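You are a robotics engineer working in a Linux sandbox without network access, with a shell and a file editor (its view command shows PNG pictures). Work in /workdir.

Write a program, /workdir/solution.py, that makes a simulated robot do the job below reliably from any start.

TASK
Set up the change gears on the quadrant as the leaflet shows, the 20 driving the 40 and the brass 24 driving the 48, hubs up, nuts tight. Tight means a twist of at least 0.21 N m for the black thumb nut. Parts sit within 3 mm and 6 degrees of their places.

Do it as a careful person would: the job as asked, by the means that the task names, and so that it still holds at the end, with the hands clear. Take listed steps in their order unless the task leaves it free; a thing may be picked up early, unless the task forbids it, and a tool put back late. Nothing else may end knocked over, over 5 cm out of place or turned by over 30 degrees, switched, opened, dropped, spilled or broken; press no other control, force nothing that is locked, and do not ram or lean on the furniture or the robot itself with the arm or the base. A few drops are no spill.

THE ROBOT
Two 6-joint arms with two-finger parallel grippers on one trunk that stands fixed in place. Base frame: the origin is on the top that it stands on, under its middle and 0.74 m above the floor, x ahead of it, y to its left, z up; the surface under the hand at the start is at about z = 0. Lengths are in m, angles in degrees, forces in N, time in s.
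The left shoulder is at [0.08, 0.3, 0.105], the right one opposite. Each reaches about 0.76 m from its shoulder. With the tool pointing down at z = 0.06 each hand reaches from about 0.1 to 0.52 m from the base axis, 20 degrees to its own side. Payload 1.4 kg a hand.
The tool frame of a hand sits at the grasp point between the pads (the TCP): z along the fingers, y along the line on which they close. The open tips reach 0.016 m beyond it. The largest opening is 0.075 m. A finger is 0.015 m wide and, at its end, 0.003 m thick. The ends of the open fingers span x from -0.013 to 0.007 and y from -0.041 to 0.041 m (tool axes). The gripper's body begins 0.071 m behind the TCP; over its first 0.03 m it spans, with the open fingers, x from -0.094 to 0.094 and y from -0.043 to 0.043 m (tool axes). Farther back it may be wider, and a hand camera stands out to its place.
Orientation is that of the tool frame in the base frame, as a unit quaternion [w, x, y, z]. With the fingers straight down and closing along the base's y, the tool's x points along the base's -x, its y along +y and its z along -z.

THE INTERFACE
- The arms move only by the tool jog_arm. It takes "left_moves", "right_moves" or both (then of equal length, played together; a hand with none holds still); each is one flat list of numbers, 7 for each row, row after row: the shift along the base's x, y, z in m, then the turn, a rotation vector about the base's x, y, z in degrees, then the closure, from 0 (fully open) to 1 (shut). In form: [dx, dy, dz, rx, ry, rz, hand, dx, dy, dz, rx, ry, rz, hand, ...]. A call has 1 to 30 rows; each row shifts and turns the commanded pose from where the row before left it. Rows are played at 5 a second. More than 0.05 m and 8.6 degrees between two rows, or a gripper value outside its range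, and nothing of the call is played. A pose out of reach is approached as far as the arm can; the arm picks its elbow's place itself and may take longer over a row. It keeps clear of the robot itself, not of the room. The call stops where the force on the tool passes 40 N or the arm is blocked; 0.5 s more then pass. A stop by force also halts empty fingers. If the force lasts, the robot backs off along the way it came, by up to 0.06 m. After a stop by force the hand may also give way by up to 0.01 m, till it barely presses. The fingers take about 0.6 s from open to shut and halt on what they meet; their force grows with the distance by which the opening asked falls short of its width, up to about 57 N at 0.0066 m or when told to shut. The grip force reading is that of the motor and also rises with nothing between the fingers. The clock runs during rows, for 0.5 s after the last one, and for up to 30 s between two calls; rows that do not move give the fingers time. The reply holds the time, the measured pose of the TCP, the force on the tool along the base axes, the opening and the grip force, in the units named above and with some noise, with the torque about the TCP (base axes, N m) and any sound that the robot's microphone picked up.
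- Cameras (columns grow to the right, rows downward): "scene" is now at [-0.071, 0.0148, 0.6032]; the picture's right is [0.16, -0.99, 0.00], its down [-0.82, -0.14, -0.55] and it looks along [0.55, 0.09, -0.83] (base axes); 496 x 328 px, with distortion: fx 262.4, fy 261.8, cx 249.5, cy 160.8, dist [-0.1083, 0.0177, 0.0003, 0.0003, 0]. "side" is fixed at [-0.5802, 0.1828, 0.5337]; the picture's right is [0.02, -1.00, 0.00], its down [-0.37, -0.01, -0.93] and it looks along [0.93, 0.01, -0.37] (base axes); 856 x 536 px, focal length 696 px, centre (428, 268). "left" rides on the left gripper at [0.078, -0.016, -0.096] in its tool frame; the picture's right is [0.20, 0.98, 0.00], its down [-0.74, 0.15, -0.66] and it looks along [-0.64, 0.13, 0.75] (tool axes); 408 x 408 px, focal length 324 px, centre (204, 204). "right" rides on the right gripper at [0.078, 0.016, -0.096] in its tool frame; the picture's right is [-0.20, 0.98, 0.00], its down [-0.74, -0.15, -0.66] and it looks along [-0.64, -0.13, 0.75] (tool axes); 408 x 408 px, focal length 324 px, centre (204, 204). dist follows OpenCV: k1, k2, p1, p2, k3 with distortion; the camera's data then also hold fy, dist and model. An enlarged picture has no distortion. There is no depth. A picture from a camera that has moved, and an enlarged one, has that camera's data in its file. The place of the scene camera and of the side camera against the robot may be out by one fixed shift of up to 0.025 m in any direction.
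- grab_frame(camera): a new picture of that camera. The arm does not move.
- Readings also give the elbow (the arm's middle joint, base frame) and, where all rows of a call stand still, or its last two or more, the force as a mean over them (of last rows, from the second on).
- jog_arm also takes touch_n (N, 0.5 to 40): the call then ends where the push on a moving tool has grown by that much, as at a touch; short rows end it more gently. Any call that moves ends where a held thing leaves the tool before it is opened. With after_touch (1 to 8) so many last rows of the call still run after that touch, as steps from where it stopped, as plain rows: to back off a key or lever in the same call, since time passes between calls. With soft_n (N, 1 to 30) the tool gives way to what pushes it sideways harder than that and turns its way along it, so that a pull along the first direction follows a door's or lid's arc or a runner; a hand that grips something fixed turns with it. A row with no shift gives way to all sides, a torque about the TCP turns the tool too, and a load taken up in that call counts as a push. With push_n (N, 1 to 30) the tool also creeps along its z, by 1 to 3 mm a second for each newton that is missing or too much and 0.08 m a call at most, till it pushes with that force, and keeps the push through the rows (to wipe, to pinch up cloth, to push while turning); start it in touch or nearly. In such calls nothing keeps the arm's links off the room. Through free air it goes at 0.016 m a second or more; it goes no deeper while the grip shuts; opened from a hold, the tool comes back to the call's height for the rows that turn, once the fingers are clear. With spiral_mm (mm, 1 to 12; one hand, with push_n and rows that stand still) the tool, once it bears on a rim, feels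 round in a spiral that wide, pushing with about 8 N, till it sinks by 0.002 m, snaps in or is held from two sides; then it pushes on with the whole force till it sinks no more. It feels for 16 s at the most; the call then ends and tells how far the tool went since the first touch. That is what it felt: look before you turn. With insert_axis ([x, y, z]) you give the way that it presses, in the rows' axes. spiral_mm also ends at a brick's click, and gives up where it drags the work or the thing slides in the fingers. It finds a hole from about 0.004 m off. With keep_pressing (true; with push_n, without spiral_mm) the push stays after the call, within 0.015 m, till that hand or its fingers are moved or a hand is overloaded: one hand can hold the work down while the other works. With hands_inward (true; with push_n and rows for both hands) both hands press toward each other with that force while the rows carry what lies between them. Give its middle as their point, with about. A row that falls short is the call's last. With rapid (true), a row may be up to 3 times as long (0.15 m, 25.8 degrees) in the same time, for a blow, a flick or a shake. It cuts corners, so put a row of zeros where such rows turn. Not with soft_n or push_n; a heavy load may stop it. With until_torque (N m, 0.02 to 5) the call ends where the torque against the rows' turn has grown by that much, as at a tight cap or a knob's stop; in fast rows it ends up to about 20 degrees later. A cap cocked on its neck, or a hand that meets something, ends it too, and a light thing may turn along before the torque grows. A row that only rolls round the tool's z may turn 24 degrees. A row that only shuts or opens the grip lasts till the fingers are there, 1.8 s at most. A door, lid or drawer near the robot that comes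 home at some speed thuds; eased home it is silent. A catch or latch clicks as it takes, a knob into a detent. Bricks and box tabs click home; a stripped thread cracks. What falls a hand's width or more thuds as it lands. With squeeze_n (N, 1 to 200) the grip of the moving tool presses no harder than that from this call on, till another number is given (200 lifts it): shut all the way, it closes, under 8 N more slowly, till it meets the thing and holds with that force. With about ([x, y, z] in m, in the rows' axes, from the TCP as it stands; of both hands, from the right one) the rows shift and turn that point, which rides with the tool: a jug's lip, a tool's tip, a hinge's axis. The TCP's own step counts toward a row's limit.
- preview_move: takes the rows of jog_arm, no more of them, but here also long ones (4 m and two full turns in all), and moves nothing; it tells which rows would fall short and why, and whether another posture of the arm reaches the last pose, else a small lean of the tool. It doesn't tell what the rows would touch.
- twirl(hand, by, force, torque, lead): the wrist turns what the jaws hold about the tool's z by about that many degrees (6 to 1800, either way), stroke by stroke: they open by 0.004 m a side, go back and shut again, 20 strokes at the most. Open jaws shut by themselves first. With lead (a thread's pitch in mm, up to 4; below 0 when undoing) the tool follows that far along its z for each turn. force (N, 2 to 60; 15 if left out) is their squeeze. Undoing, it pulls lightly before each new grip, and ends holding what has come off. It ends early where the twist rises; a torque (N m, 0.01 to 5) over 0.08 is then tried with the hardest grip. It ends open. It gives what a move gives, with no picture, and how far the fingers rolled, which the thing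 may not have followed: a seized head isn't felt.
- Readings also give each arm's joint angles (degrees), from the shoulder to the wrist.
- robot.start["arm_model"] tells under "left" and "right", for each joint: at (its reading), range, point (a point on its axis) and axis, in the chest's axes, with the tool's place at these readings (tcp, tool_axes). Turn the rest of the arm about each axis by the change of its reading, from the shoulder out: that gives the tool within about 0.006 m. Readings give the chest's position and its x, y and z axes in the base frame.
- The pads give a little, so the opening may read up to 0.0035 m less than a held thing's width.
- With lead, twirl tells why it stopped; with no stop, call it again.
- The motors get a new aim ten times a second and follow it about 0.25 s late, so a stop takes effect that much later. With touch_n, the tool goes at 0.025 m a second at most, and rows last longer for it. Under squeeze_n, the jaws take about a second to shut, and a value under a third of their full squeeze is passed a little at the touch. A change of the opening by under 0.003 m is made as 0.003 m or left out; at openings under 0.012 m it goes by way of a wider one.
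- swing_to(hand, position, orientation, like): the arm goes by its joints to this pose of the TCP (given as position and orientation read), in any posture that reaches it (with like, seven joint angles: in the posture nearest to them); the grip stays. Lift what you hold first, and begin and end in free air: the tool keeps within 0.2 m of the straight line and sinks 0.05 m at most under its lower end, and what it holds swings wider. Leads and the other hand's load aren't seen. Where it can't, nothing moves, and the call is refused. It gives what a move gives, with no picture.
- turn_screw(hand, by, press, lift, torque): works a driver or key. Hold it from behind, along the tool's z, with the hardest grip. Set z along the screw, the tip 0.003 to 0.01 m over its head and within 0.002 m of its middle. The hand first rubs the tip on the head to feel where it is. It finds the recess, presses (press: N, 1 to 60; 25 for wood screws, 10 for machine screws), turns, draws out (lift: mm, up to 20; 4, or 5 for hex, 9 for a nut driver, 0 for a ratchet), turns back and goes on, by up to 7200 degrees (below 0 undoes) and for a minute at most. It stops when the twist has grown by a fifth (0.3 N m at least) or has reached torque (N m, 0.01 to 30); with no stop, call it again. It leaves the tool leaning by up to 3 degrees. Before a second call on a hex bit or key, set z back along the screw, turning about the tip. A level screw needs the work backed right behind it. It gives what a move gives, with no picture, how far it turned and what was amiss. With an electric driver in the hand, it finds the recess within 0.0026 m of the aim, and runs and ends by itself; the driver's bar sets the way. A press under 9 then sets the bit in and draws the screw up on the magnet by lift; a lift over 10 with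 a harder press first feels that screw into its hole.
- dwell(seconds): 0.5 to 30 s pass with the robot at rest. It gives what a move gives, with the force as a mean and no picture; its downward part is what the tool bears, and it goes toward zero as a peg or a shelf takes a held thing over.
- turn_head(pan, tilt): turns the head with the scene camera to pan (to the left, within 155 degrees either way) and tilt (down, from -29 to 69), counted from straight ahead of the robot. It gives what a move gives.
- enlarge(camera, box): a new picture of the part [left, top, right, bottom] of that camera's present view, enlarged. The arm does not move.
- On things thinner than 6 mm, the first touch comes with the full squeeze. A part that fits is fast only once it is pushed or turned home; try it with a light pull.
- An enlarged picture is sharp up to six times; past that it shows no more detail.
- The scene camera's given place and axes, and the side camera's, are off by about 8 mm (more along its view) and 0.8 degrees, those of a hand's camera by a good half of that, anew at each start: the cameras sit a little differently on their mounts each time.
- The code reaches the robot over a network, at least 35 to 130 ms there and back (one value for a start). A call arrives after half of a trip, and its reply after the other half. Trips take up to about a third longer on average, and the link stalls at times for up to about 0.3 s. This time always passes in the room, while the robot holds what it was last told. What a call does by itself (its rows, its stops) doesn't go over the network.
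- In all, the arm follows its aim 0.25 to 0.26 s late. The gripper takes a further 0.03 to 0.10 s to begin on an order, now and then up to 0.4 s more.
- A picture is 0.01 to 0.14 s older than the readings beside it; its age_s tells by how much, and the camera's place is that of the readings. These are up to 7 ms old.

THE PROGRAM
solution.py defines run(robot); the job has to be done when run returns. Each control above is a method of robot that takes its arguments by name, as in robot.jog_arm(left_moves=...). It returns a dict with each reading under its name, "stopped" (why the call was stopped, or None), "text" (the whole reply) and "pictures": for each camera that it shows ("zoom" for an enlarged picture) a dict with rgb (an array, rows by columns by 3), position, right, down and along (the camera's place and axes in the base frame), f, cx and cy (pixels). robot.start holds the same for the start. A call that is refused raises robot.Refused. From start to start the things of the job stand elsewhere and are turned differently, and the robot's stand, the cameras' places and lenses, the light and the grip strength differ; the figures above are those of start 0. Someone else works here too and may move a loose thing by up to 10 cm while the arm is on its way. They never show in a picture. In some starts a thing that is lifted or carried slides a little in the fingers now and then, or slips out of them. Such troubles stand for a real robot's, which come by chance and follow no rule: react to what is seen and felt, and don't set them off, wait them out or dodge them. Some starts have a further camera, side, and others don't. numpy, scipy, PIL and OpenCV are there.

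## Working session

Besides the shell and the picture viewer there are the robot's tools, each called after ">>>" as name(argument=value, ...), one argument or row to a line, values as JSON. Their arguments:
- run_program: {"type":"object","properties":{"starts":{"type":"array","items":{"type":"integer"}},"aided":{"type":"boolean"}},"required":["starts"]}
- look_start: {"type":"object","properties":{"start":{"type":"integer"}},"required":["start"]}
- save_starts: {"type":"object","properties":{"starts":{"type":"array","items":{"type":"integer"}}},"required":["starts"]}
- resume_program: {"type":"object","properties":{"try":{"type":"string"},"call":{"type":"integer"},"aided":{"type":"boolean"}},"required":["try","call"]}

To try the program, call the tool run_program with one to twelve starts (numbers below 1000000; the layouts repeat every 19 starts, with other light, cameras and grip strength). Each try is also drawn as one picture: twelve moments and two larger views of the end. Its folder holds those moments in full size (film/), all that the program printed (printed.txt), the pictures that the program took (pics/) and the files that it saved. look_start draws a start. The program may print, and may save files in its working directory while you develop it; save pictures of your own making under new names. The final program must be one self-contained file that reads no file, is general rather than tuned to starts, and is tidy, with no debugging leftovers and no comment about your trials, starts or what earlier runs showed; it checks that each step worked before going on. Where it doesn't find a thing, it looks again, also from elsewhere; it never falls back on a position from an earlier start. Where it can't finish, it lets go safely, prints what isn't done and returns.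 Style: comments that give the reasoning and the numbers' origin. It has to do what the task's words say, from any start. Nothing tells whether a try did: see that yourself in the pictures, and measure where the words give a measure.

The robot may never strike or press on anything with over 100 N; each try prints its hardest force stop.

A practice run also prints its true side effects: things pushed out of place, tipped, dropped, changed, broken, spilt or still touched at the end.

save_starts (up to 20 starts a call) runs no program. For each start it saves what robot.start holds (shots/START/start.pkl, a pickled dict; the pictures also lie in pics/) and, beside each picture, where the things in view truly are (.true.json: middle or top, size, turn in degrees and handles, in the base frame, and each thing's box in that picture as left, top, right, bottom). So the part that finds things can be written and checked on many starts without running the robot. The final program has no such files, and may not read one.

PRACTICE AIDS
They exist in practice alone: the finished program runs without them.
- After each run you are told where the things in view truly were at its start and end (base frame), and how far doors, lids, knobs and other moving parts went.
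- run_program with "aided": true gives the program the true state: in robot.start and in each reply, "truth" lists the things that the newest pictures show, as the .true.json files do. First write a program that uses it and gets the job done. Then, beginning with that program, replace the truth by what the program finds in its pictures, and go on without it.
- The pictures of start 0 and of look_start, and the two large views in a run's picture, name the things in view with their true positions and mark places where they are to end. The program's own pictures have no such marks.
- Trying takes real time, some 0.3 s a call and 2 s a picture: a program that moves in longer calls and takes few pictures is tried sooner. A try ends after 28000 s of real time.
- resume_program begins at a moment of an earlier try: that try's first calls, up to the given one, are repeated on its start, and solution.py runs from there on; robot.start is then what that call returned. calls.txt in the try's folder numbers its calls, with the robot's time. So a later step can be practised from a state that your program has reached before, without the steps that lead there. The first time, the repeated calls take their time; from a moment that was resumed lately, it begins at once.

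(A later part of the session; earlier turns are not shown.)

```bash
cd /workdir; pgrep -af t46.py; cmp solution.py my/solution_038.py && echo same; wc solution.py; tail -30 my/t46.out; grep -n "def calibrate" -A70 src/f_bench.py
```

```text
same
  2413  16347 126815 solution.py
8 705 drag 7 bad 1
9 720 drag 7 bad 1
10 735 drag 8 bad 1
11 750 drag 8 bad 1
12 765 drag 8 bad 1
13 780 drag 8 bad 1
14 795 drag 8 bad 1
15 810 drag 9 bad 1
16 825 drag 9 bad 1
17 840 drag 9 bad 1
18 855 drag 9 bad 1
0 870 drag 9 bad 1
1 885 drag 9 bad 1
2 900 drag 9 bad 1
3 915 drag 10 bad 1
4 930 drag 10 bad 1
5 945 drag 10 bad 1
6 960 drag 10 bad 1
7 975 drag 10 bad 1
8 990 drag 11 bad 1
9 1005 drag 11 bad 1
10 1020 drag 12 bad 1
11 1035 drag 12 bad 1
12 1050 drag 13 bad 1
13 1065 drag 13 bad 1
14 1080 drag 14 bad 1
15 1095 drag 14 bad 1
16 1110 drag 14 bad 1
17 1125 drag 14 bad 1
18 1140 drag 14 bad 1
214:    def calibrate(self, arm):
215-        """Learns where the hand truly is, from views of the quadrant in very different postures."""
216-        middle = self.quadrant[:3, 3] + 20 * UP
217-        arm.set_fingers(FULL_OPENING)
218-        good = 0
219-        for turn, pitches in ((0, (25, 35, 45, 55, 65)), (-35, (25, 40, 55)), (-80, (15, 30)), (-45, (55, 45, 65)),
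220-                              (0, (55, 65, 45)), (45, (55, 45, 65)), (80, (15, 30)), (35, (15, 25, 40))):
221-            # Until the first views are in, the hand may be some centimetres from where it is thought to be.
222-            margin, *doubts = (35, 25, 2.5 * DEG) if good == 0 else (30, 10, 1.5 * DEG) if good < 3 else (20, 6, DEG)
223-            if not any(self.reach(arm, post, margin) for distance in (270, 310, 360)
224-                       for post in self.viewpoints(arm, middle, distance, [turn * DEG], pitches, margin)):
225-                continue
226-            arm.study_fingers()
227-            view, T, fit = self.sight_assembly(arm, *doubts)
228-            if fit.share > ASSEMBLY_SHARE:
229-                arm.learn(T, view, fit)
230-                good += 1
231-        if good < 2:
232-            raise Trouble(f"the {arm.side} hand's camera did not find the quadrant")
233-        arm.calibrated = True
234-        if arm is self.left:  # both arms stand on the same base, so they share the error in its place
235-            self.right.errors = self.right.expected_errors = np.r_[np.zeros(6), arm.errors[6:9], np.zeros(6)]
```

```bash
cd /workdir; cat runs/038_start344/printed.txt | head -60; ls runs/038_start344/pics | head -80; head -90 runs/038_start344/calls.txt | cut -c1-200
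```

```text
Trouble: the right hand's camera did not find the quadrant
Trouble: the right hand's camera did not find the quadrant
Trouble: the right hand's camera did not find the quadrant
Trouble: the right hand's camera did not find the quadrant
Trouble: the right hand's camera did not find the quadrant
Trouble: the right hand's camera did not find the quadrant
Trouble: the right hand's camera did not find the quadrant
Trouble: the right hand's camera did not find the quadrant
Trouble: the right hand's camera did not find the quadrant
Trouble: the right hand's camera did not find the quadrant
Trouble: the right hand's camera did not find the quadrant
The change gears are set up and the nuts are tight.
000_left.json
000_left.png
000_right.json
000_right.png
000_scene.json
000_scene.png
000_side.json
000_side.png
007_zoom.json
007_zoom.png
008_zoom.json
008_zoom.png
009_zoom.json
009_zoom.png
010_zoom.json
010_zoom.png
011_zoom.json
011_zoom.png
012_zoom.json
012_zoom.png
013_zoom.json
013_zoom.png
014_zoom.json
014_zoom.png
015_zoom.json
015_zoom.png
016_zoom.json
016_zoom.png
017_zoom.json
017_zoom.png
018_zoom.json
018_zoom.png
019_zoom.json
019_zoom.png
020_zoom.json
020_zoom.png
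021_zoom.json
021_zoom.png
022_zoom.json
022_zoom.png
024_zoom.json
024_zoom.png
033_left.json
033_left.png
034_zoom.json
034_zoom.png
038_left.json
038_left.png
039_zoom.json
039_zoom.png
042_left.json
042_left.png
043_zoom.json
043_zoom.png
051_left.json
051_left.png
052_zoom.json
052_zoom.png
056_left.json
056_left.png
057_zoom.json
057_zoom.png
062_left.json
062_left.png
063_zoom.json
063_zoom.png
067_left.json
067_left.png
068_zoom.json
068_zoom.png
072_left.json
072_left.png
073_zoom.json
073_zoom.png
078_left.json
078_left.png
079_zoom.json
079_zoom.png
096_zoom.json
096_zoom.png
1 6.6 s jog_arm
2 13.2 s jog_arm
3 16.3 s jog_arm
4 17.4 s turn_head
5 17.5 s enlarge
6 17.5 s enlarge
7 17.6 s enlarge
8 17.6 s enlarge
9 17.7 s enlarge
10 17.7 s enlarge
11 17.8 s enlarge
12 17.8 s enlarge
13 17.8 s enlarge
14 17.9 s enlarge
15 17.9 s enlarge
16 18.0 s enlarge
17 18.0 s enlarge
18 18.1 s enlarge
19 18.1 s enlarge
20 18.2 s enlarge
21 18.2 s enlarge
22 30.8 s jog_arm
23 30.9 s preview_move
24 37.5 s jog_arm
25 44.1 s jog_arm
26 46.4 s jog_arm
27 46.5 s grab_frame
28 46.7 s enlarge
29 47.5 s preview_move
30 51.6 s jog_arm
31 51.7 s grab_frame
32 51.9 s enlarge
33 52.6 s preview_move
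34 56.6 s jog_arm
35 56.6 s grab_frame
36 56.8 s enlarge
37 57.6 s preview_move
38 64.2 s jog_arm
39 70.8 s jog_arm
40 72.3 s jog_arm
41 72.3 s grab_frame
42 72.6 s enlarge
43 73.3 s preview_move
44 79.1 s jog_arm
45 79.1 s grab_frame
46 79.5 s enlarge
47 82.5 s jog_arm
48 82.5 s preview_move
49 89.1 s jog_arm
50 89.1 s grab_frame
51 89.2 s enlarge
52 89.5 s preview_move
53 94.9 s jog_arm
54 94.9 s grab_frame
55 95.0 s enlarge
56 95.2 s preview_move
57 100.4 s jog_arm
58 100.4 s grab_frame
59 100.5 s enlarge
60 101.3 s preview_move
61 102.4 s jog_arm
62 102.5 s preview_move
63 103.5 s jog_arm
64 103.5 s grab_frame
65 103.6 s enlarge
66 104.3 s preview_move
67 105.5 s jog_arm
68 107.6 s jog_arm
69 108.4 s jog_arm
70 111.5 s jog_arm
71 112.3 s jog_arm
72 113.0 s jog_arm
73 113.8 s jog_arm
74 114.5 s jog_arm
75 116.3 s jog_arm
76 119.1 s jog_arm
77 123.0 s jog_arm
78 123.8 s jog_arm
79 123.8 s enlarge
80 124.2 s preview_move
81 130.7 s jog_arm
82 135.5 s jog_arm
83 135.5 s enlarge
84 136.8 s jog_arm
85 138.1 s jog_arm
86 139.7 s jog_arm
87 141.2 s jog_arm
88 142.8 s jog_arm
89 144.3 s jog_arm
90 145.9 s jog_arm
```

```bash
cd /workdir; ls runs/038_start344/pics | grep right.png | tr '\n' ' '; wc -l runs/038_start344/calls.txt; sed -n 1,215p src/f_bench.py
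```

```text
000_right.png 1019_right.png 1023_right.png 1027_right.png 1033_right.png 1037_right.png 1059_right.png 1063_right.png 1067_right.png 1072_right.png 1078_right.png 1082_right.png 1088_right.png 617_right.png 621_right.png 625_right.png 631_right.png 635_right.png 658_right.png 662_right.png 666_right.png 671_right.png 675_right.png 698_right.png 702_right.png 706_right.png 712_right.png 716_right.png 739_right.png 743_right.png 747_right.png 752_right.png 756_right.png 779_right.png 783_right.png 787_right.png 792_right.png 796_right.png 819_right.png 823_right.png 827_right.png 832_right.png 837_right.png 859_right.png 863_right.png 867_right.png 873_right.png 877_right.png 899_right.png 903_right.png 907_right.png 913_right.png 917_right.png 939_right.png 943_right.png 948_right.png 953_right.png 957_right.png 979_right.png 983_right.png 988_right.png 993_right.png 997_right.png 1775 runs/038_start344/calls.txt
# ---------------------------------------------------------------------------
# The bench: what stands where, and how the arms get about
# ---------------------------------------------------------------------------

STOCK = {GEAR_48: 1, GEAR_40: 1, GEAR_32: 1, GEAR_24: 1, GEAR_20: 1, BUSH: 3, SPACER: 2, NUT: 3, WASHER: 3}
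PARKED = {"left": np.radians([85, 0, 80, 80, 0, 0]), "right": np.radians([8, -18, 90, 80, 0, 0])}
# The share of the assembly's edges that a true fit bears out: 0.7 when bare, down to 0.3 with all gears on.
ASSEMBLY_SHARE = 0.27
HEAD_TURNS = [(12, 57), (-25, 62), (45, 57)]  # pan, tilt; the first takes in the whole bench


def given_pose(picture):
    axes = np.array([picture["right"], picture["down"], picture["along"]])
    return pose(Rotation.from_matrix(axes.T).as_matrix(), 1000 * np.array(picture["position"]))


def around(thing, margin):
    points = np.vstack(thing.hulls())
    return np.vstack([points + margin * step for step in (*np.eye(3), *-np.eye(3))])


class Bench:
    """The world's frame is the base frame as the head sees it, set so that the quadrant stands upright."""

    def __init__(self, robot):
        self.robot = robot
        self.left, self.right = Arm(robot, "left"), Arm(robot, "right")
        self.quadrant = self.table = self.strip = None
        self.head_error = np.eye(4)
        self.furniture, self.loose = [], []
        self.drops = []  # the parts that have fallen, each where it was last
        self.doubted = []  # where a fallen part seemed to lie, but no hand could get at it
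        self.stacks = {stud: [] for stud in STUDS}

    def assembly(self):
        return quadrant_things(self.quadrant) + [part for stack in self.stacks.values() for part in stack]

    def robot_things(self, arms):
        """The mast, the arms' feet, and the given arms as posts. The left arm only counts when it is parked."""
        shift = self.left.errors[6:9] * (1, 1, 0)
        things = [Thing(MAST, upright(shift))] + [Thing(ARM_FOOT, upright(shift + (60, y, 0))) for y in (-300, 300)]
        for arm in arms:
            balls = arm.balls(PARKED["left"] if arm is self.left else arm.q, arm.opening)
            slabs = [(upright((x, y, 0)), 0, 0, r, z - r, z + r) for x, y, z, r in balls if r > 8]
            things.append(Thing(Shape("arm", slabs=slabs), np.eye(4)))
        return things

    def movables(self):
        return self.loose + [self.strip] * bool(self.strip)

    def obstacles(self, arm, without=(), also=(), floor=-np.inf):
        things = self.assembly() + self.furniture + self.movables() + list(also)
        things += self.robot_things([self.right if arm is self.left else self.left])
        return Obstacles([thing for thing in things if thing not in without], floor)

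    def on_table(self, place, margin=0.0):
        return cv2.pointPolygonTest(self.table, (float(place[0]), float(place[1])), True) > margin

    def believable(self, thing):
        return sum(apart(thing.middle, place) < 20 for place in self.doubted) < 2

    # -- travelling ---------------------------------------------------------

    def ways_to(self, arm, T, margin):
        """The postures of ways to T: first those that keep the margin, then those that keep half of it."""
        obstacles = self.obstacles(arm, also=[Thing(LAYER, np.eye(4))])

        def gaps(q):
            return obstacles.gaps(arm.balls(q, arm.opening, arm.held))

        def raised(q, angle):
            return q - np.radians([0, angle, 0, 0, 0, 0])

        def tucked(q):
            return np.r_[q[0], np.radians([-12, 80, 80, 0]), q[5]]

        start, goal = arm.q, arm.posture(T)
        # What an end of the way is close to may stay that close.
        wanted = np.minimum(margin, np.minimum(gaps(start), gaps(goal)) - 1)
        ways = [[], [raised(start, 6), raised(goal, 6)], [raised(start, 14), raised(goal, 14)]]
        ways += [[raised(start, a), *map(tucked, middle), raised(goal, b)]
                 for middle in ([start, goal], [(start + goal) / 2], [start], [goal])
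                 for a, b in ((8, 8), (0, 8), (8, 0), (0, 0))]
        narrow = []
        for way in ways:
            path = [start, *way, goal]
            spare = min((gaps(a + (b - a) * t) - wanted).min() for a, b in zip(path, path[1:])
                        for t in np.linspace(0, 1, 2 + int(np.abs(b - a).max() / (2 * DEG))))
            if spare >= 0:
                yield path[1:]
            elif spare > -margin / 2:
                narrow.append((spare, path[1:]))
        yield from (way for _, way in sorted(narrow, key=lambda pair: -pair[0]))

    def reach(self, arm, T, margin=14.0):
        """Takes the tool to T if there is a way. Returns whether there was."""
        if apart(T[:3, 3], arm.tool()[:3, 3]) > 130:
            arm.trim = np.eye(4)
        for way in self.ways_to(arm, T, margin):
            if not arm.guarded(way):
                arm.follow(way)
                return True
        return False

    def travel(self, arm, T):
        if not self.reach(arm, T):
            raise Trouble(f"the {arm.side} arm has no clear way")

    def park(self, arm):
        """The left arm leaves the head's view. The right one only draws in, as a wall may be beside it."""
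        self.travel(arm, arm.tool(PARKED[arm.side]))

    def call_up(self, arm):
        """The right arm needs the left one out of its way, and is only calibrated when it is first needed."""
        if arm is self.right:
            self.park(self.left)
            if not arm.calibrated:
                self.calibrate(arm)

    def stand_down(self, arm):
        if arm is self.right:
            self.park(arm)

    # -- the view from the head ---------------------------------------------

    def head_view(self, pan, tilt):
        self.robot.turn_head(pan=pan, tilt=tilt)
        h, w = self.robot.start["pictures"]["scene"]["rgb"].shape[:2]
        boxes = [(0, 0, w, h)] + [(x, y, x + 0.3 * w, y + 0.3 * h)
                                  for y in np.linspace(0, 0.7 * h, 4) for x in np.linspace(0, 0.7 * w, 4)]
        whole, *tiles = [enlarged(self.robot, "scene", box) for box in boxes]
        return View(stitch(whole, tiles, 3.2), self.head_error @ given_pose(whole))

    def get_bearings(self):
        """Finds the quadrant, the leaflet, the walls and the parts."""
        # Nothing is known yet, so the left hand rises before it swings aside.
        risen = self.left.q - np.radians([0, 14, 0, 0, 0, 0])
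        self.left.follow([risen, np.r_[risen[0], PARKED["left"][1:]], PARKED["left"]])
        for pan, tilt in HEAD_TURNS:
            view = self.head_view(pan, tilt)
            fit = find_quadrant(view)
            if fit and fit.share > 0.4:
                break
        else:
            raise Trouble("the quadrant was not found")
        self.quadrant = upright((*fit.T[:2, 3], COLLAR_Z), yaw_of(fit.T))
        self.head_error = self.quadrant @ inv(fit.T)
        view.T = self.head_error @ view.T
        self.table = find_table(view)
        self.furniture = find_leaflet(view)
        # A wall may rise behind any long edge of the cloth on the far side.
        for a, b in zip(self.table, np.roll(self.table, -1, 0)):
            outwards = np.arctan2(a[0] - b[0], b[1] - a[1])
            if apart(a, b) > 150 and abs(outwards) < 70 * DEG:
                self.furniture.append(Thing(WALL, upright((*a, 0), outwards)))
        self.take_stock(view)

    def take_stock(self, view, afresh=True):
        """Enters the loose things in view; if afresh, in place of those known so far."""
        solid = self.assembly() + self.robot_things([self.left, self.right] if afresh else [])
        for thing in solid + [thing for thing in self.furniture if thing.shape is LEAFLET]:
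            view.cover(thing.hulls())

        def on_cloth(place, give):
            return self.on_table(place, 15 - give) and place[0] < 850

        def on_strip(place, give):
            return self.strip and (np.abs(apply(inv(self.strip.T), place)[:2]) < np.array([60, 10]) + give).all()

        earlier = [thing for thing in self.loose if thing.shape in STOCK]
        if afresh:
            self.loose = []
            self.strip = find_strip(view, on_cloth) or self.strip
        found = [(score + 1, thing) for score, thing in sightings(view, WASHER, on_strip, PEG_SEAT) if score > 0.6]
        for shape in STOCK:
            found += [pair for pair in sightings(view, shape, on_cloth) if pair[0] > 0.55 and shade_fits(view, pair[1])]
        for _, thing in found:
            # An outline does not tell for sure whether a dropped part has landed upright.
            thing.fallen = (any(drop.shape is thing.shape for drop in self.drops)
                            and all(known.fallen or apart(thing.place, known.place) > 20 for known in earlier))
            thing.surveyed = afresh and not thing.fallen
        found = [thing for _, thing in sorted(found, key=lambda pair: -pair[0])
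                 if self.believable(thing) and (thing.place[2] > 0 or not on_strip(thing.place, 15))]
        in_use = self.assembly() + [arm.held for arm in (self.left, self.right) if arm.held]
        # A part that this view does not show is taken to be where it was.
        for thing in found + earlier:
            gaps = [apart(thing.place, known.place) - thing.shape.radius - known.shape.radius for known in self.loose]
            count = sum(known.shape is thing.shape for known in self.loose + in_use)
            if count < STOCK[thing.shape] and min(gaps, default=0) > -6:
                self.loose.append(thing)

    # -- the view from the hands --------------------------------------------

    def viewpoints(self, arm, point, distance, turns, pitches, margin):
        """Clear tool poses from which the camera sees the point from that distance, past the fingers."""
        # That is 30 degrees from the fingers' direction, in the upper half of the picture.
        spot = arm.mount()[:3, 3] * (1, 0.3, 1) + distance * np.array([-np.sin(30 * DEG), 0, np.cos(30 * DEG)])
        obstacles = self.obstacles(arm, also=[Thing(LAYER, np.eye(4))])
        for turn, pitch in itertools.product(turns, pitches):
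            R = hand_axes(arm.heading(point) + turn, pitch * DEG)
            q = arm.posture(pose(R, point - R @ spot))
            if joint_margin(q) > 4 * DEG and obstacles.gaps(arm.balls(q, arm.opening)).min() > margin:
                yield arm.tool(q)

    def sight_assembly(self, arm, shift_doubt, turn_doubt, stud="B", hidden=(), without=None):
        """Fits the quadrant and its parts in the hand's view. Returns the view, the stud's frame and the fit."""
        things = [thing for thing in self.assembly() if thing is not without]
        view = arm.look(np.vstack([around(thing, 6 + 2 * shift_doubt) for thing in things[1:]]))
        for thing in hidden:
            view.cover(thing.hulls())
        T = self.quadrant @ upright(STUDS[stud])
        return view, T, locate(view, things, T, np.repeat([shift_doubt, turn_doubt], 3))

    def calibrate(self, arm):
        """Learns where the hand truly is, from views of the quadrant in very different postures."""
```

```bash
cd /workdir; grep -n "calibrate" src/*.py; cat st.py | head -40; cat rs.sh; cat mk.sh; cat final.sh
```

```text
src/e_arm.py:31:        self.calibrated = False
src/f_bench.py:114:        """The right arm needs the left one out of its way, and is only calibrated when it is first needed."""
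src/f_bench.py:117:            if not arm.calibrated:
src/f_bench.py:118:                self.calibrate(arm)
src/f_bench.py:214:    def calibrate(self, arm):
src/f_bench.py:233:        arm.calibrated = True
src/h_job.py:476:        if not self.left.calibrated or not self.missing():
src/h_job.py:503:        self.insist(self.calibrate, self.left)
from lib import *
import io,base64,zlib
class R_: pass
def load(run,call):
    robot=R_()
    class U(pickle.Unpickler):
        def persistent_load(s,i): return robot if i=='robot' else globals()[i[3:]] if i.startswith('cls') else SH[i]
    b,robot.start,n=U(io.BytesIO(zlib.decompress(base64.b64decode(open(f'runs/{run}/state_{call:04d}.b64').read())))).load(); return b
#!/bin/bash
# rs.sh run call exp.py : development build that resumes from a checkpoint
cd /workdir; ./mk.sh $3; echo "STATE='$(cat runs/$1/state_$(printf %04d $2).b64)'" >> solution.py
#!/bin/bash
# mk.sh [extra files]: development build
cd /workdir; for f in src/*.py; do cat $f; echo; echo; done > solution.py; cat dbg.py "$@" >> solution.py; python3 -m py_compile solution.py
#!/bin/bash
cd /workdir; python3 - <<'PY'
import glob
parts=[open(f).read().strip('\n') for f in sorted(glob.glob('src/*.py'))]
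open('solution.py','w').write('\n\n\n'.join(parts)+'\n')
PY
python3 -m py_compile solution.py && wc -l solution.py
```

```bash
cd /workdir; python3 - <<'E'
from PIL import Image
import os
d='runs/038_start344/pics/'
names=[617,621,625,631,635,658,662,666,671,675,1059,1063,1067,1072,1078,1082,1088]
W=Image.new('RGB',(6*330,6*330))
for i,n in enumerate(names):
    W.paste(Image.open(d+f'{n}_right.png').resize((330,330)),((i%6)*330,(i//6)*660))
    z=d+f'{n+1}_zoom.png'
    if os.path.exists(z):
        im=Image.open(z); im.thumbnail((330,330)); W.paste(im,((i%6)*330,(i//6)*660+330))
W.save('my/c344.png')
E
sed -n 465,530p src/h_job.py; cat src/e_arm.py | sed -n 1,200p
```

```text
            arm.line_to(lifted(T, rise), pace=6)
        if arm.held:
            self.put_down(arm)

    def recover(self):
        """Frees the hands, and finds every part again."""
        (shape, stud), earlier = STEPS[self.done], len(self.drops)
        self.free_hand(self.left)
        if self.right.sights:
            self.free_hand(self.right)
            self.park(self.right)
        if not self.left.calibrated or not self.missing():
            return
        hints = self.survey(HEAD_TURNS[0])
        # A part that fell while it was over its stud may have stayed on it. The step then checks that.
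        for drop in self.drops[earlier:]:
            if drop.shape is shape and shape in self.missing() and self.stud_under(drop.place) == stud:
                stack = self.stacks[stud]
                stack.append(Thing(shape, self.stud_pose(stud, SEATS[len(stack)], yaw_of(drop.T))))
        last = [np.r_[drop.place[:2], 20] for drop in self.drops[-1:] if drop.shape in self.missing()]
        self.search_bench(last + hints)

    def insist(self, action, *arguments):
        """Tries the action until it works. A refused call, or a fit that breaks down, is a trouble like any other."""
        start = self.left.reply["time_s"]
        for attempt in range(ATTEMPTS):
            try:
                if attempt:
                    self.recover()
                return action(*arguments)
            except Exception as trouble:
                print(f"Trouble: {trouble}")
            if self.left.reply["time_s"] > start + PATIENCE:
                break
        raise Trouble("all attempts at one step failed")

    def work(self):
        self.get_bearings()
        self.insist(self.calibrate, self.left)
        self.insist(self.search_bench)
        for shape, stud in STEPS:
            self.insist(self.step, shape, stud, len(self.stacks[stud]))
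            self.done += 1

    def withdraw(self):
        for arm in (self.left, self.right):
            if arm.sights:
                self.free_hand(arm)
                self.park(arm)


def run(robot):
    job = Job(robot)
    for action in (job.work, job.withdraw):
        try:
            action()
        except Exception as trouble:  # whatever has ended the work, the hands still have to let go
            print(f"Stopped: {trouble}")
    left = [f"{shape.name} on stud {stud}" for shape, stud in STEPS[job.done:]]
    print("Not done: " + ", ".join(left) if left else "The change gears are set up and the nuts are tight.")
# ---------------------------------------------------------------------------
# The arms
# ---------------------------------------------------------------------------

FULL_OPENING = 75.0
# Friction leaves each joint about this far behind its command, as measured in small steps.
SLACK = np.radians([0.2, 0.35, 0.2, 0.2, 0.2, 0.25])
# Doubt about the six joint zeros, the place of the arm's base, and the camera's seat on the hand.
ERROR_SIGMA = np.r_[np.full(6, 1.5 * DEG), 15, 15, 3, 3.5, 3.5, 4.5, np.full(3, 0.4 * DEG)]

# Balls (x, y, z, radius) that fill the hand, in the tool's frame; a finger's y is from its face.
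FINGER_BALLS = np.array([(x, y, z, radius) for xs, y, z, radius in [
    ((3.5, -4), 1.3, 10.2, 2.3), ((3, -5, -12), 2.2, 3, 3), ((2, -8, -18), 3, -6, 4), ((1, -12, -25), 4, -17, 5.5),
    ((-1, -18, -36), 7, -31, 8.5), ((-4, -25, -48), 10, -46, 12), ((-8, -40, -72), 12, -60, 16)] for x in xs])
BODY_BALLS = np.array([(x, y, -80, 22) for x in (-74, -44, -14) for y in (-24, 0, 24)]
                      + [(-44, 0, z, 32) for z in (-115, -145, -175)] + [(25, 0, -100, 14), (55, 0, -100, 14)])


class Arm:
    """One arm. Its postures q are the joint angles as read, which errors turns into true poses."""

    def __init__(self, robot, side):
        self.robot, self.side = robot, side
        sign = 1 if side == "left" else -1
        self.origin = np.array([60.0, 300.0 * sign, 105.1])
        # The camera's right, down and along in the tool's frame. The two hands are mirror images.
        axes = np.array([[0.2028 * sign, 0.9792, 0], [-0.7386, 0.1527 * sign, -0.6566],
                         [-0.6429, 0.1335 * sign, 0.7542]])
        self.given_mount = pose(Rotation.from_matrix(axes.T).as_matrix(), (78.1, -16.4 * sign, -97))
        self.errors = self.expected_errors = np.zeros(15)
        self.calibrated = False
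        self.trim = np.eye(4)  # takes out what errors leave over, near where the camera last measured it
        self.sights = []  # (posture or None for the own fingers, known pose, its pose before the camera, weight)
        self.lag = np.zeros(6)  # where in its slack each joint stands
        self.closure, self.held = 0.0, None  # held is a Thing in the tool's frame
        self.width = 0.0  # the opening with which the fingers took hold of it
        self.read(robot.start)

    def read(self, reply):
        w, x, y, z = reply[self.side + "_orientation"]
        place = 1000 * np.array(reply[self.side + "_position"]) - self.origin
        self.q = joints(pose(Rotation.from_quat([x, y, z, w]).as_matrix(), place))
        self.opening = 1000 * reply[self.side + "_opening"]
        self.reply = reply

    # -- the model ----------------------------------------------------------

    def tool(self, q=None, errors=None):
        q, errors = self.q if q is None else q, self.errors if errors is None else errors
        return self.trim @ moved(links(q + errors[:6])[3], self.origin + errors[6:9])

    def mount(self, errors=None):
        errors = self.errors if errors is None else errors
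        return moved(self.given_mount, errors[9:12], errors[12:])

    def posture(self, T):
        return joints(moved(inv(self.trim) @ T, -self.origin - self.errors[6:9])) - self.errors[:6]

    def true_up(self, view, found, true):
        """Corrects the arm's idea of itself, and the view, so that what was found lies where it truly is."""
        self.trim, view.T = true @ inv(found) @ self.trim, true @ inv(found) @ view.T

    def heading(self, place):
        return np.arctan2(place[1] - self.origin[1], place[0] - self.origin[0])

    def grips(self):
        """Whether the fingers still hold what they took. A gear's hub is only 3 mm wider than a washer."""
        return abs(self.opening - self.width) < 2

    def in_hand(self, T=None):
        """The held thing in the world."""
        return Thing(self.held.shape, (self.tool() if T is None else T) @ self.held.T, self.held.turned)

    def balls(self, q, opening, held=None):
        """Balls that fill the arm, its hand and what it holds."""
        elbow, end, wrist, T = links(q + self.errors[:6])
        hand = [BODY_BALLS, [(*apply(self.mount(), (0, 0, -12)), 19)]]
        hand += [(FINGER_BALLS + (0, opening / 2, 0, 0)) * (1, side, 1, 1) for side in (-1, 1)]
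        if held:
            hand += [np.insert(apply(held.T, circle(held.shape.radius - 4, 4)[::5, :3]), 3, 4, axis=1)]
        hand = np.vstack(hand)
        arm = [(*apply(wrist, (-45, 0, 0)), 36), (*end, 45), (*(2 * end + elbow) / 3, 45),
               (*(end + 2 * elbow) / 3, 50), (*elbow, 55), (*elbow * 0.6, 42)]
        balls = np.vstack([np.c_[apply(T, hand[:, :3]), hand[:, 3]], arm])
        return np.c_[apply(self.trim, balls[:, :3] + self.origin + self.errors[6:9]), balls[:, 3]]

    def learn(self, known, view, fit, own=False):
        """Fits errors to all sights so far. known is the true pose of what fit found in view."""
        turn = np.kron(np.eye(2), view.T[:3, :3].T)
        # Play in the gears adds about 0.4 mm and 0.1 degrees that no fixed error explains.
        doubt = turn @ fit.covariance @ turn.T + np.diag(np.repeat([0.2 if own else 0.4, 0.1 * DEG], 3) ** 2)
        sureness = np.linalg.cholesky(np.linalg.inv(doubt)).T
        self.sights.append((None if own else self.q, known, inv(view.T) @ fit.T, sureness))

        def misses(x):
            rows = [x - self.expected_errors / ERROR_SIGMA]
            for q, T, seen, weight in self.sights:
                camera = self.mount(x * ERROR_SIGMA)
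                miss = weight @ offset(seen, inv(camera if q is None else self.tool(q, x * ERROR_SIGMA) @ camera) @ T)
                rows.append(miss / (1 + miss @ miss / 25) ** 0.4)  # a wrong sight counts for little
            return np.concatenate(rows)

        self.errors = least_squares(misses, self.errors / ERROR_SIGMA, method="lm").x * ERROR_SIGMA

    # -- seeing -------------------------------------------------------------

    def finger_hulls(self):
        return [np.array(finger(FINGER_BACK + FINGER_FRONT + FINGER_ROOT, side, self.opening)) for side in (-1, 1)]

    def look(self, points=None):
        """A view from the hand with the fingers covered, enlarged to the points if there are any."""
        T = self.tool() @ self.mount()
        if points is None:
            picture = self.robot.grab_frame(camera=self.side)["pictures"][self.side]
        else:
            picture = zoom_in(self.robot, self.side, View(self.robot.start["pictures"][self.side], T), points)
        view = View(picture, T)
        view.cover([apply(self.tool(), hull) for hull in self.finger_hulls()])
        return view

    def study_fingers(self):
        """Finds the camera's seat on the hand from the outline of the fingers."""
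        view = View(self.robot.grab_frame(camera=self.side)["pictures"][self.side], self.mount())
        outline = [line(*finger(FINGER_BACK[::-1] + FINGER_FRONT, side, self.opening)) for side in (-1, 1)]
        sigma = np.array([6, 6, 6, 0.005, 0.005, 0.005])
        fit = locate(view, [Thing(Shape("fingers", marks=outline), np.eye(4), True)], np.eye(4), sigma)
        if fit.share > 0.3:
            self.learn(np.eye(4), view, fit, own=True)

    # -- moving -------------------------------------------------------------

    def moves(self, postures):
        """The rows to the postures, 30 to a call. Rows add up, so they are counted from where the arm is."""
        poses = [links(q)[3] for q in (self.q, *postures)]
        rows = [np.r_[offset(A, B) * np.repeat([0.001, 1 / DEG], 3), self.closure] for A, B in zip(poses, poses[1:])]
        return [{self.side + "_moves": np.concatenate(rows[k:k + 30]).tolist()} for k in range(0, len(rows), 30)]

    def guarded(self, way):
        """Whether the robot's guard against meeting itself would stop the arm on its way through the postures."""
        steps = np.vstack([np.linspace(a, b, 30 // len(way) + 1)[1:] for a, b in zip((self.q, *way), way)])
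        return "would meet" in self.robot.preview_move(**self.moves(steps)[0])["text"]

    def play(self, postures, **options):
        for k, moves in enumerate(self.moves(postures)):
            # Rows that follow a call which has fallen short would lead astray.
            if k and np.linalg.norm(offset(self.tool(), self.tool(postures[30 * k - 1])) * np.repeat([1, 250], 3)) > 50:
                raise Trouble(f"the {self.side} arm fell short of its way")
            self.read(self.robot.jog_arm(**moves, **options))
            if self.reply["stopped"]:
                self.lag[:] = 0
                if "until_torque" in options:
                    return
                raise Trouble(f"the {self.side} arm {self.reply['stopped']}")
        self.lag = np.clip(self.lag + postures[-1] - self.q, -SLACK, SLACK)

    def follow(self, postures, pace=30.0):
        """Goes through the postures, starting and ending gently, at up to pace mm a row."""
        path = np.array([self.q, *postures])
        # A radian of each joint counts as the lever with which it moves the hand.
        steps = np.linalg.norm(np.diff(path, axis=0) * [750, 750, 520, 330, 280, 260], axis=1)
        length = np.r_[0, np.cumsum(steps + 1e-6)]
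        t = np.linspace(0, 1, int(1.5 * length[-1] / pace) + 2)[1:]
        self.play(np.array([np.interp(length[-1] * t * t * (3 - 2 * t), length, angles) for angles in path.T]).T)

    def settle(self, T, within=0.6, tries=6):
        """Small steps until the tool is read at T. A joint that turns back first has its slack taken up."""
        for _ in range(tries):
            miss = offset(self.tool(), T)
            if np.linalg.norm(miss * [1, 1, 1, 50, 50, 50]) < within:
                break
            step = self.posture(T) - self.q
            worth = np.abs(step) > 0.15 * DEG
            self.follow([self.q + 0.8 * step + 0.5 * worth * (np.sign(step) * SLACK - self.lag)])

    def line_to(self, *corners, pace=10.0):
        """Takes the tool along straight lines through the poses."""
        postures = []
        for start, end in zip((self.tool(), *corners), corners):
            way = offset(start, end)
            count = int(np.linalg.norm(way * [1, 1, 1, 100, 100, 100]) / 8) + 1
            postures += [self.posture(moved(start, *np.split(way * (k + 1) / count, 2))) for k in range(count)]
        self.follow(postures, pace)

    def press_down(self, depth):
        """Goes down by depth, or until it is held up. Returns how much of the way is left."""
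        # The shoulder's slack has to be taken up first; past that the arm pushes with about 0.4 N a mm.
        slack = 2 * SLACK[1] * apart(self.tool()[:3, 3], self.origin)
        goal, behind = self.tool()[2, 3] - depth, 0.0
        while behind < slack + 6 and (left := self.tool()[2, 3] - goal) > 0.5:
            step = min(left + 1.5, 5)
            self.line_to(moved(self.tool(), -step * UP), pace=4)
            behind += step - (left - self.tool()[2, 3] + goal)
        if behind > slack:  # takes the push off again
            self.line_to(moved(self.tool(), (behind - slack) * UP), pace=4)
        return self.tool()[2, 3] - goal

    def turn_about(self, point, angle):
        self.line_to(upright(point, angle) @ inv(upright(point)) @ self.tool(), pace=6)

    def wiggle(self, point, radius, angle):
```

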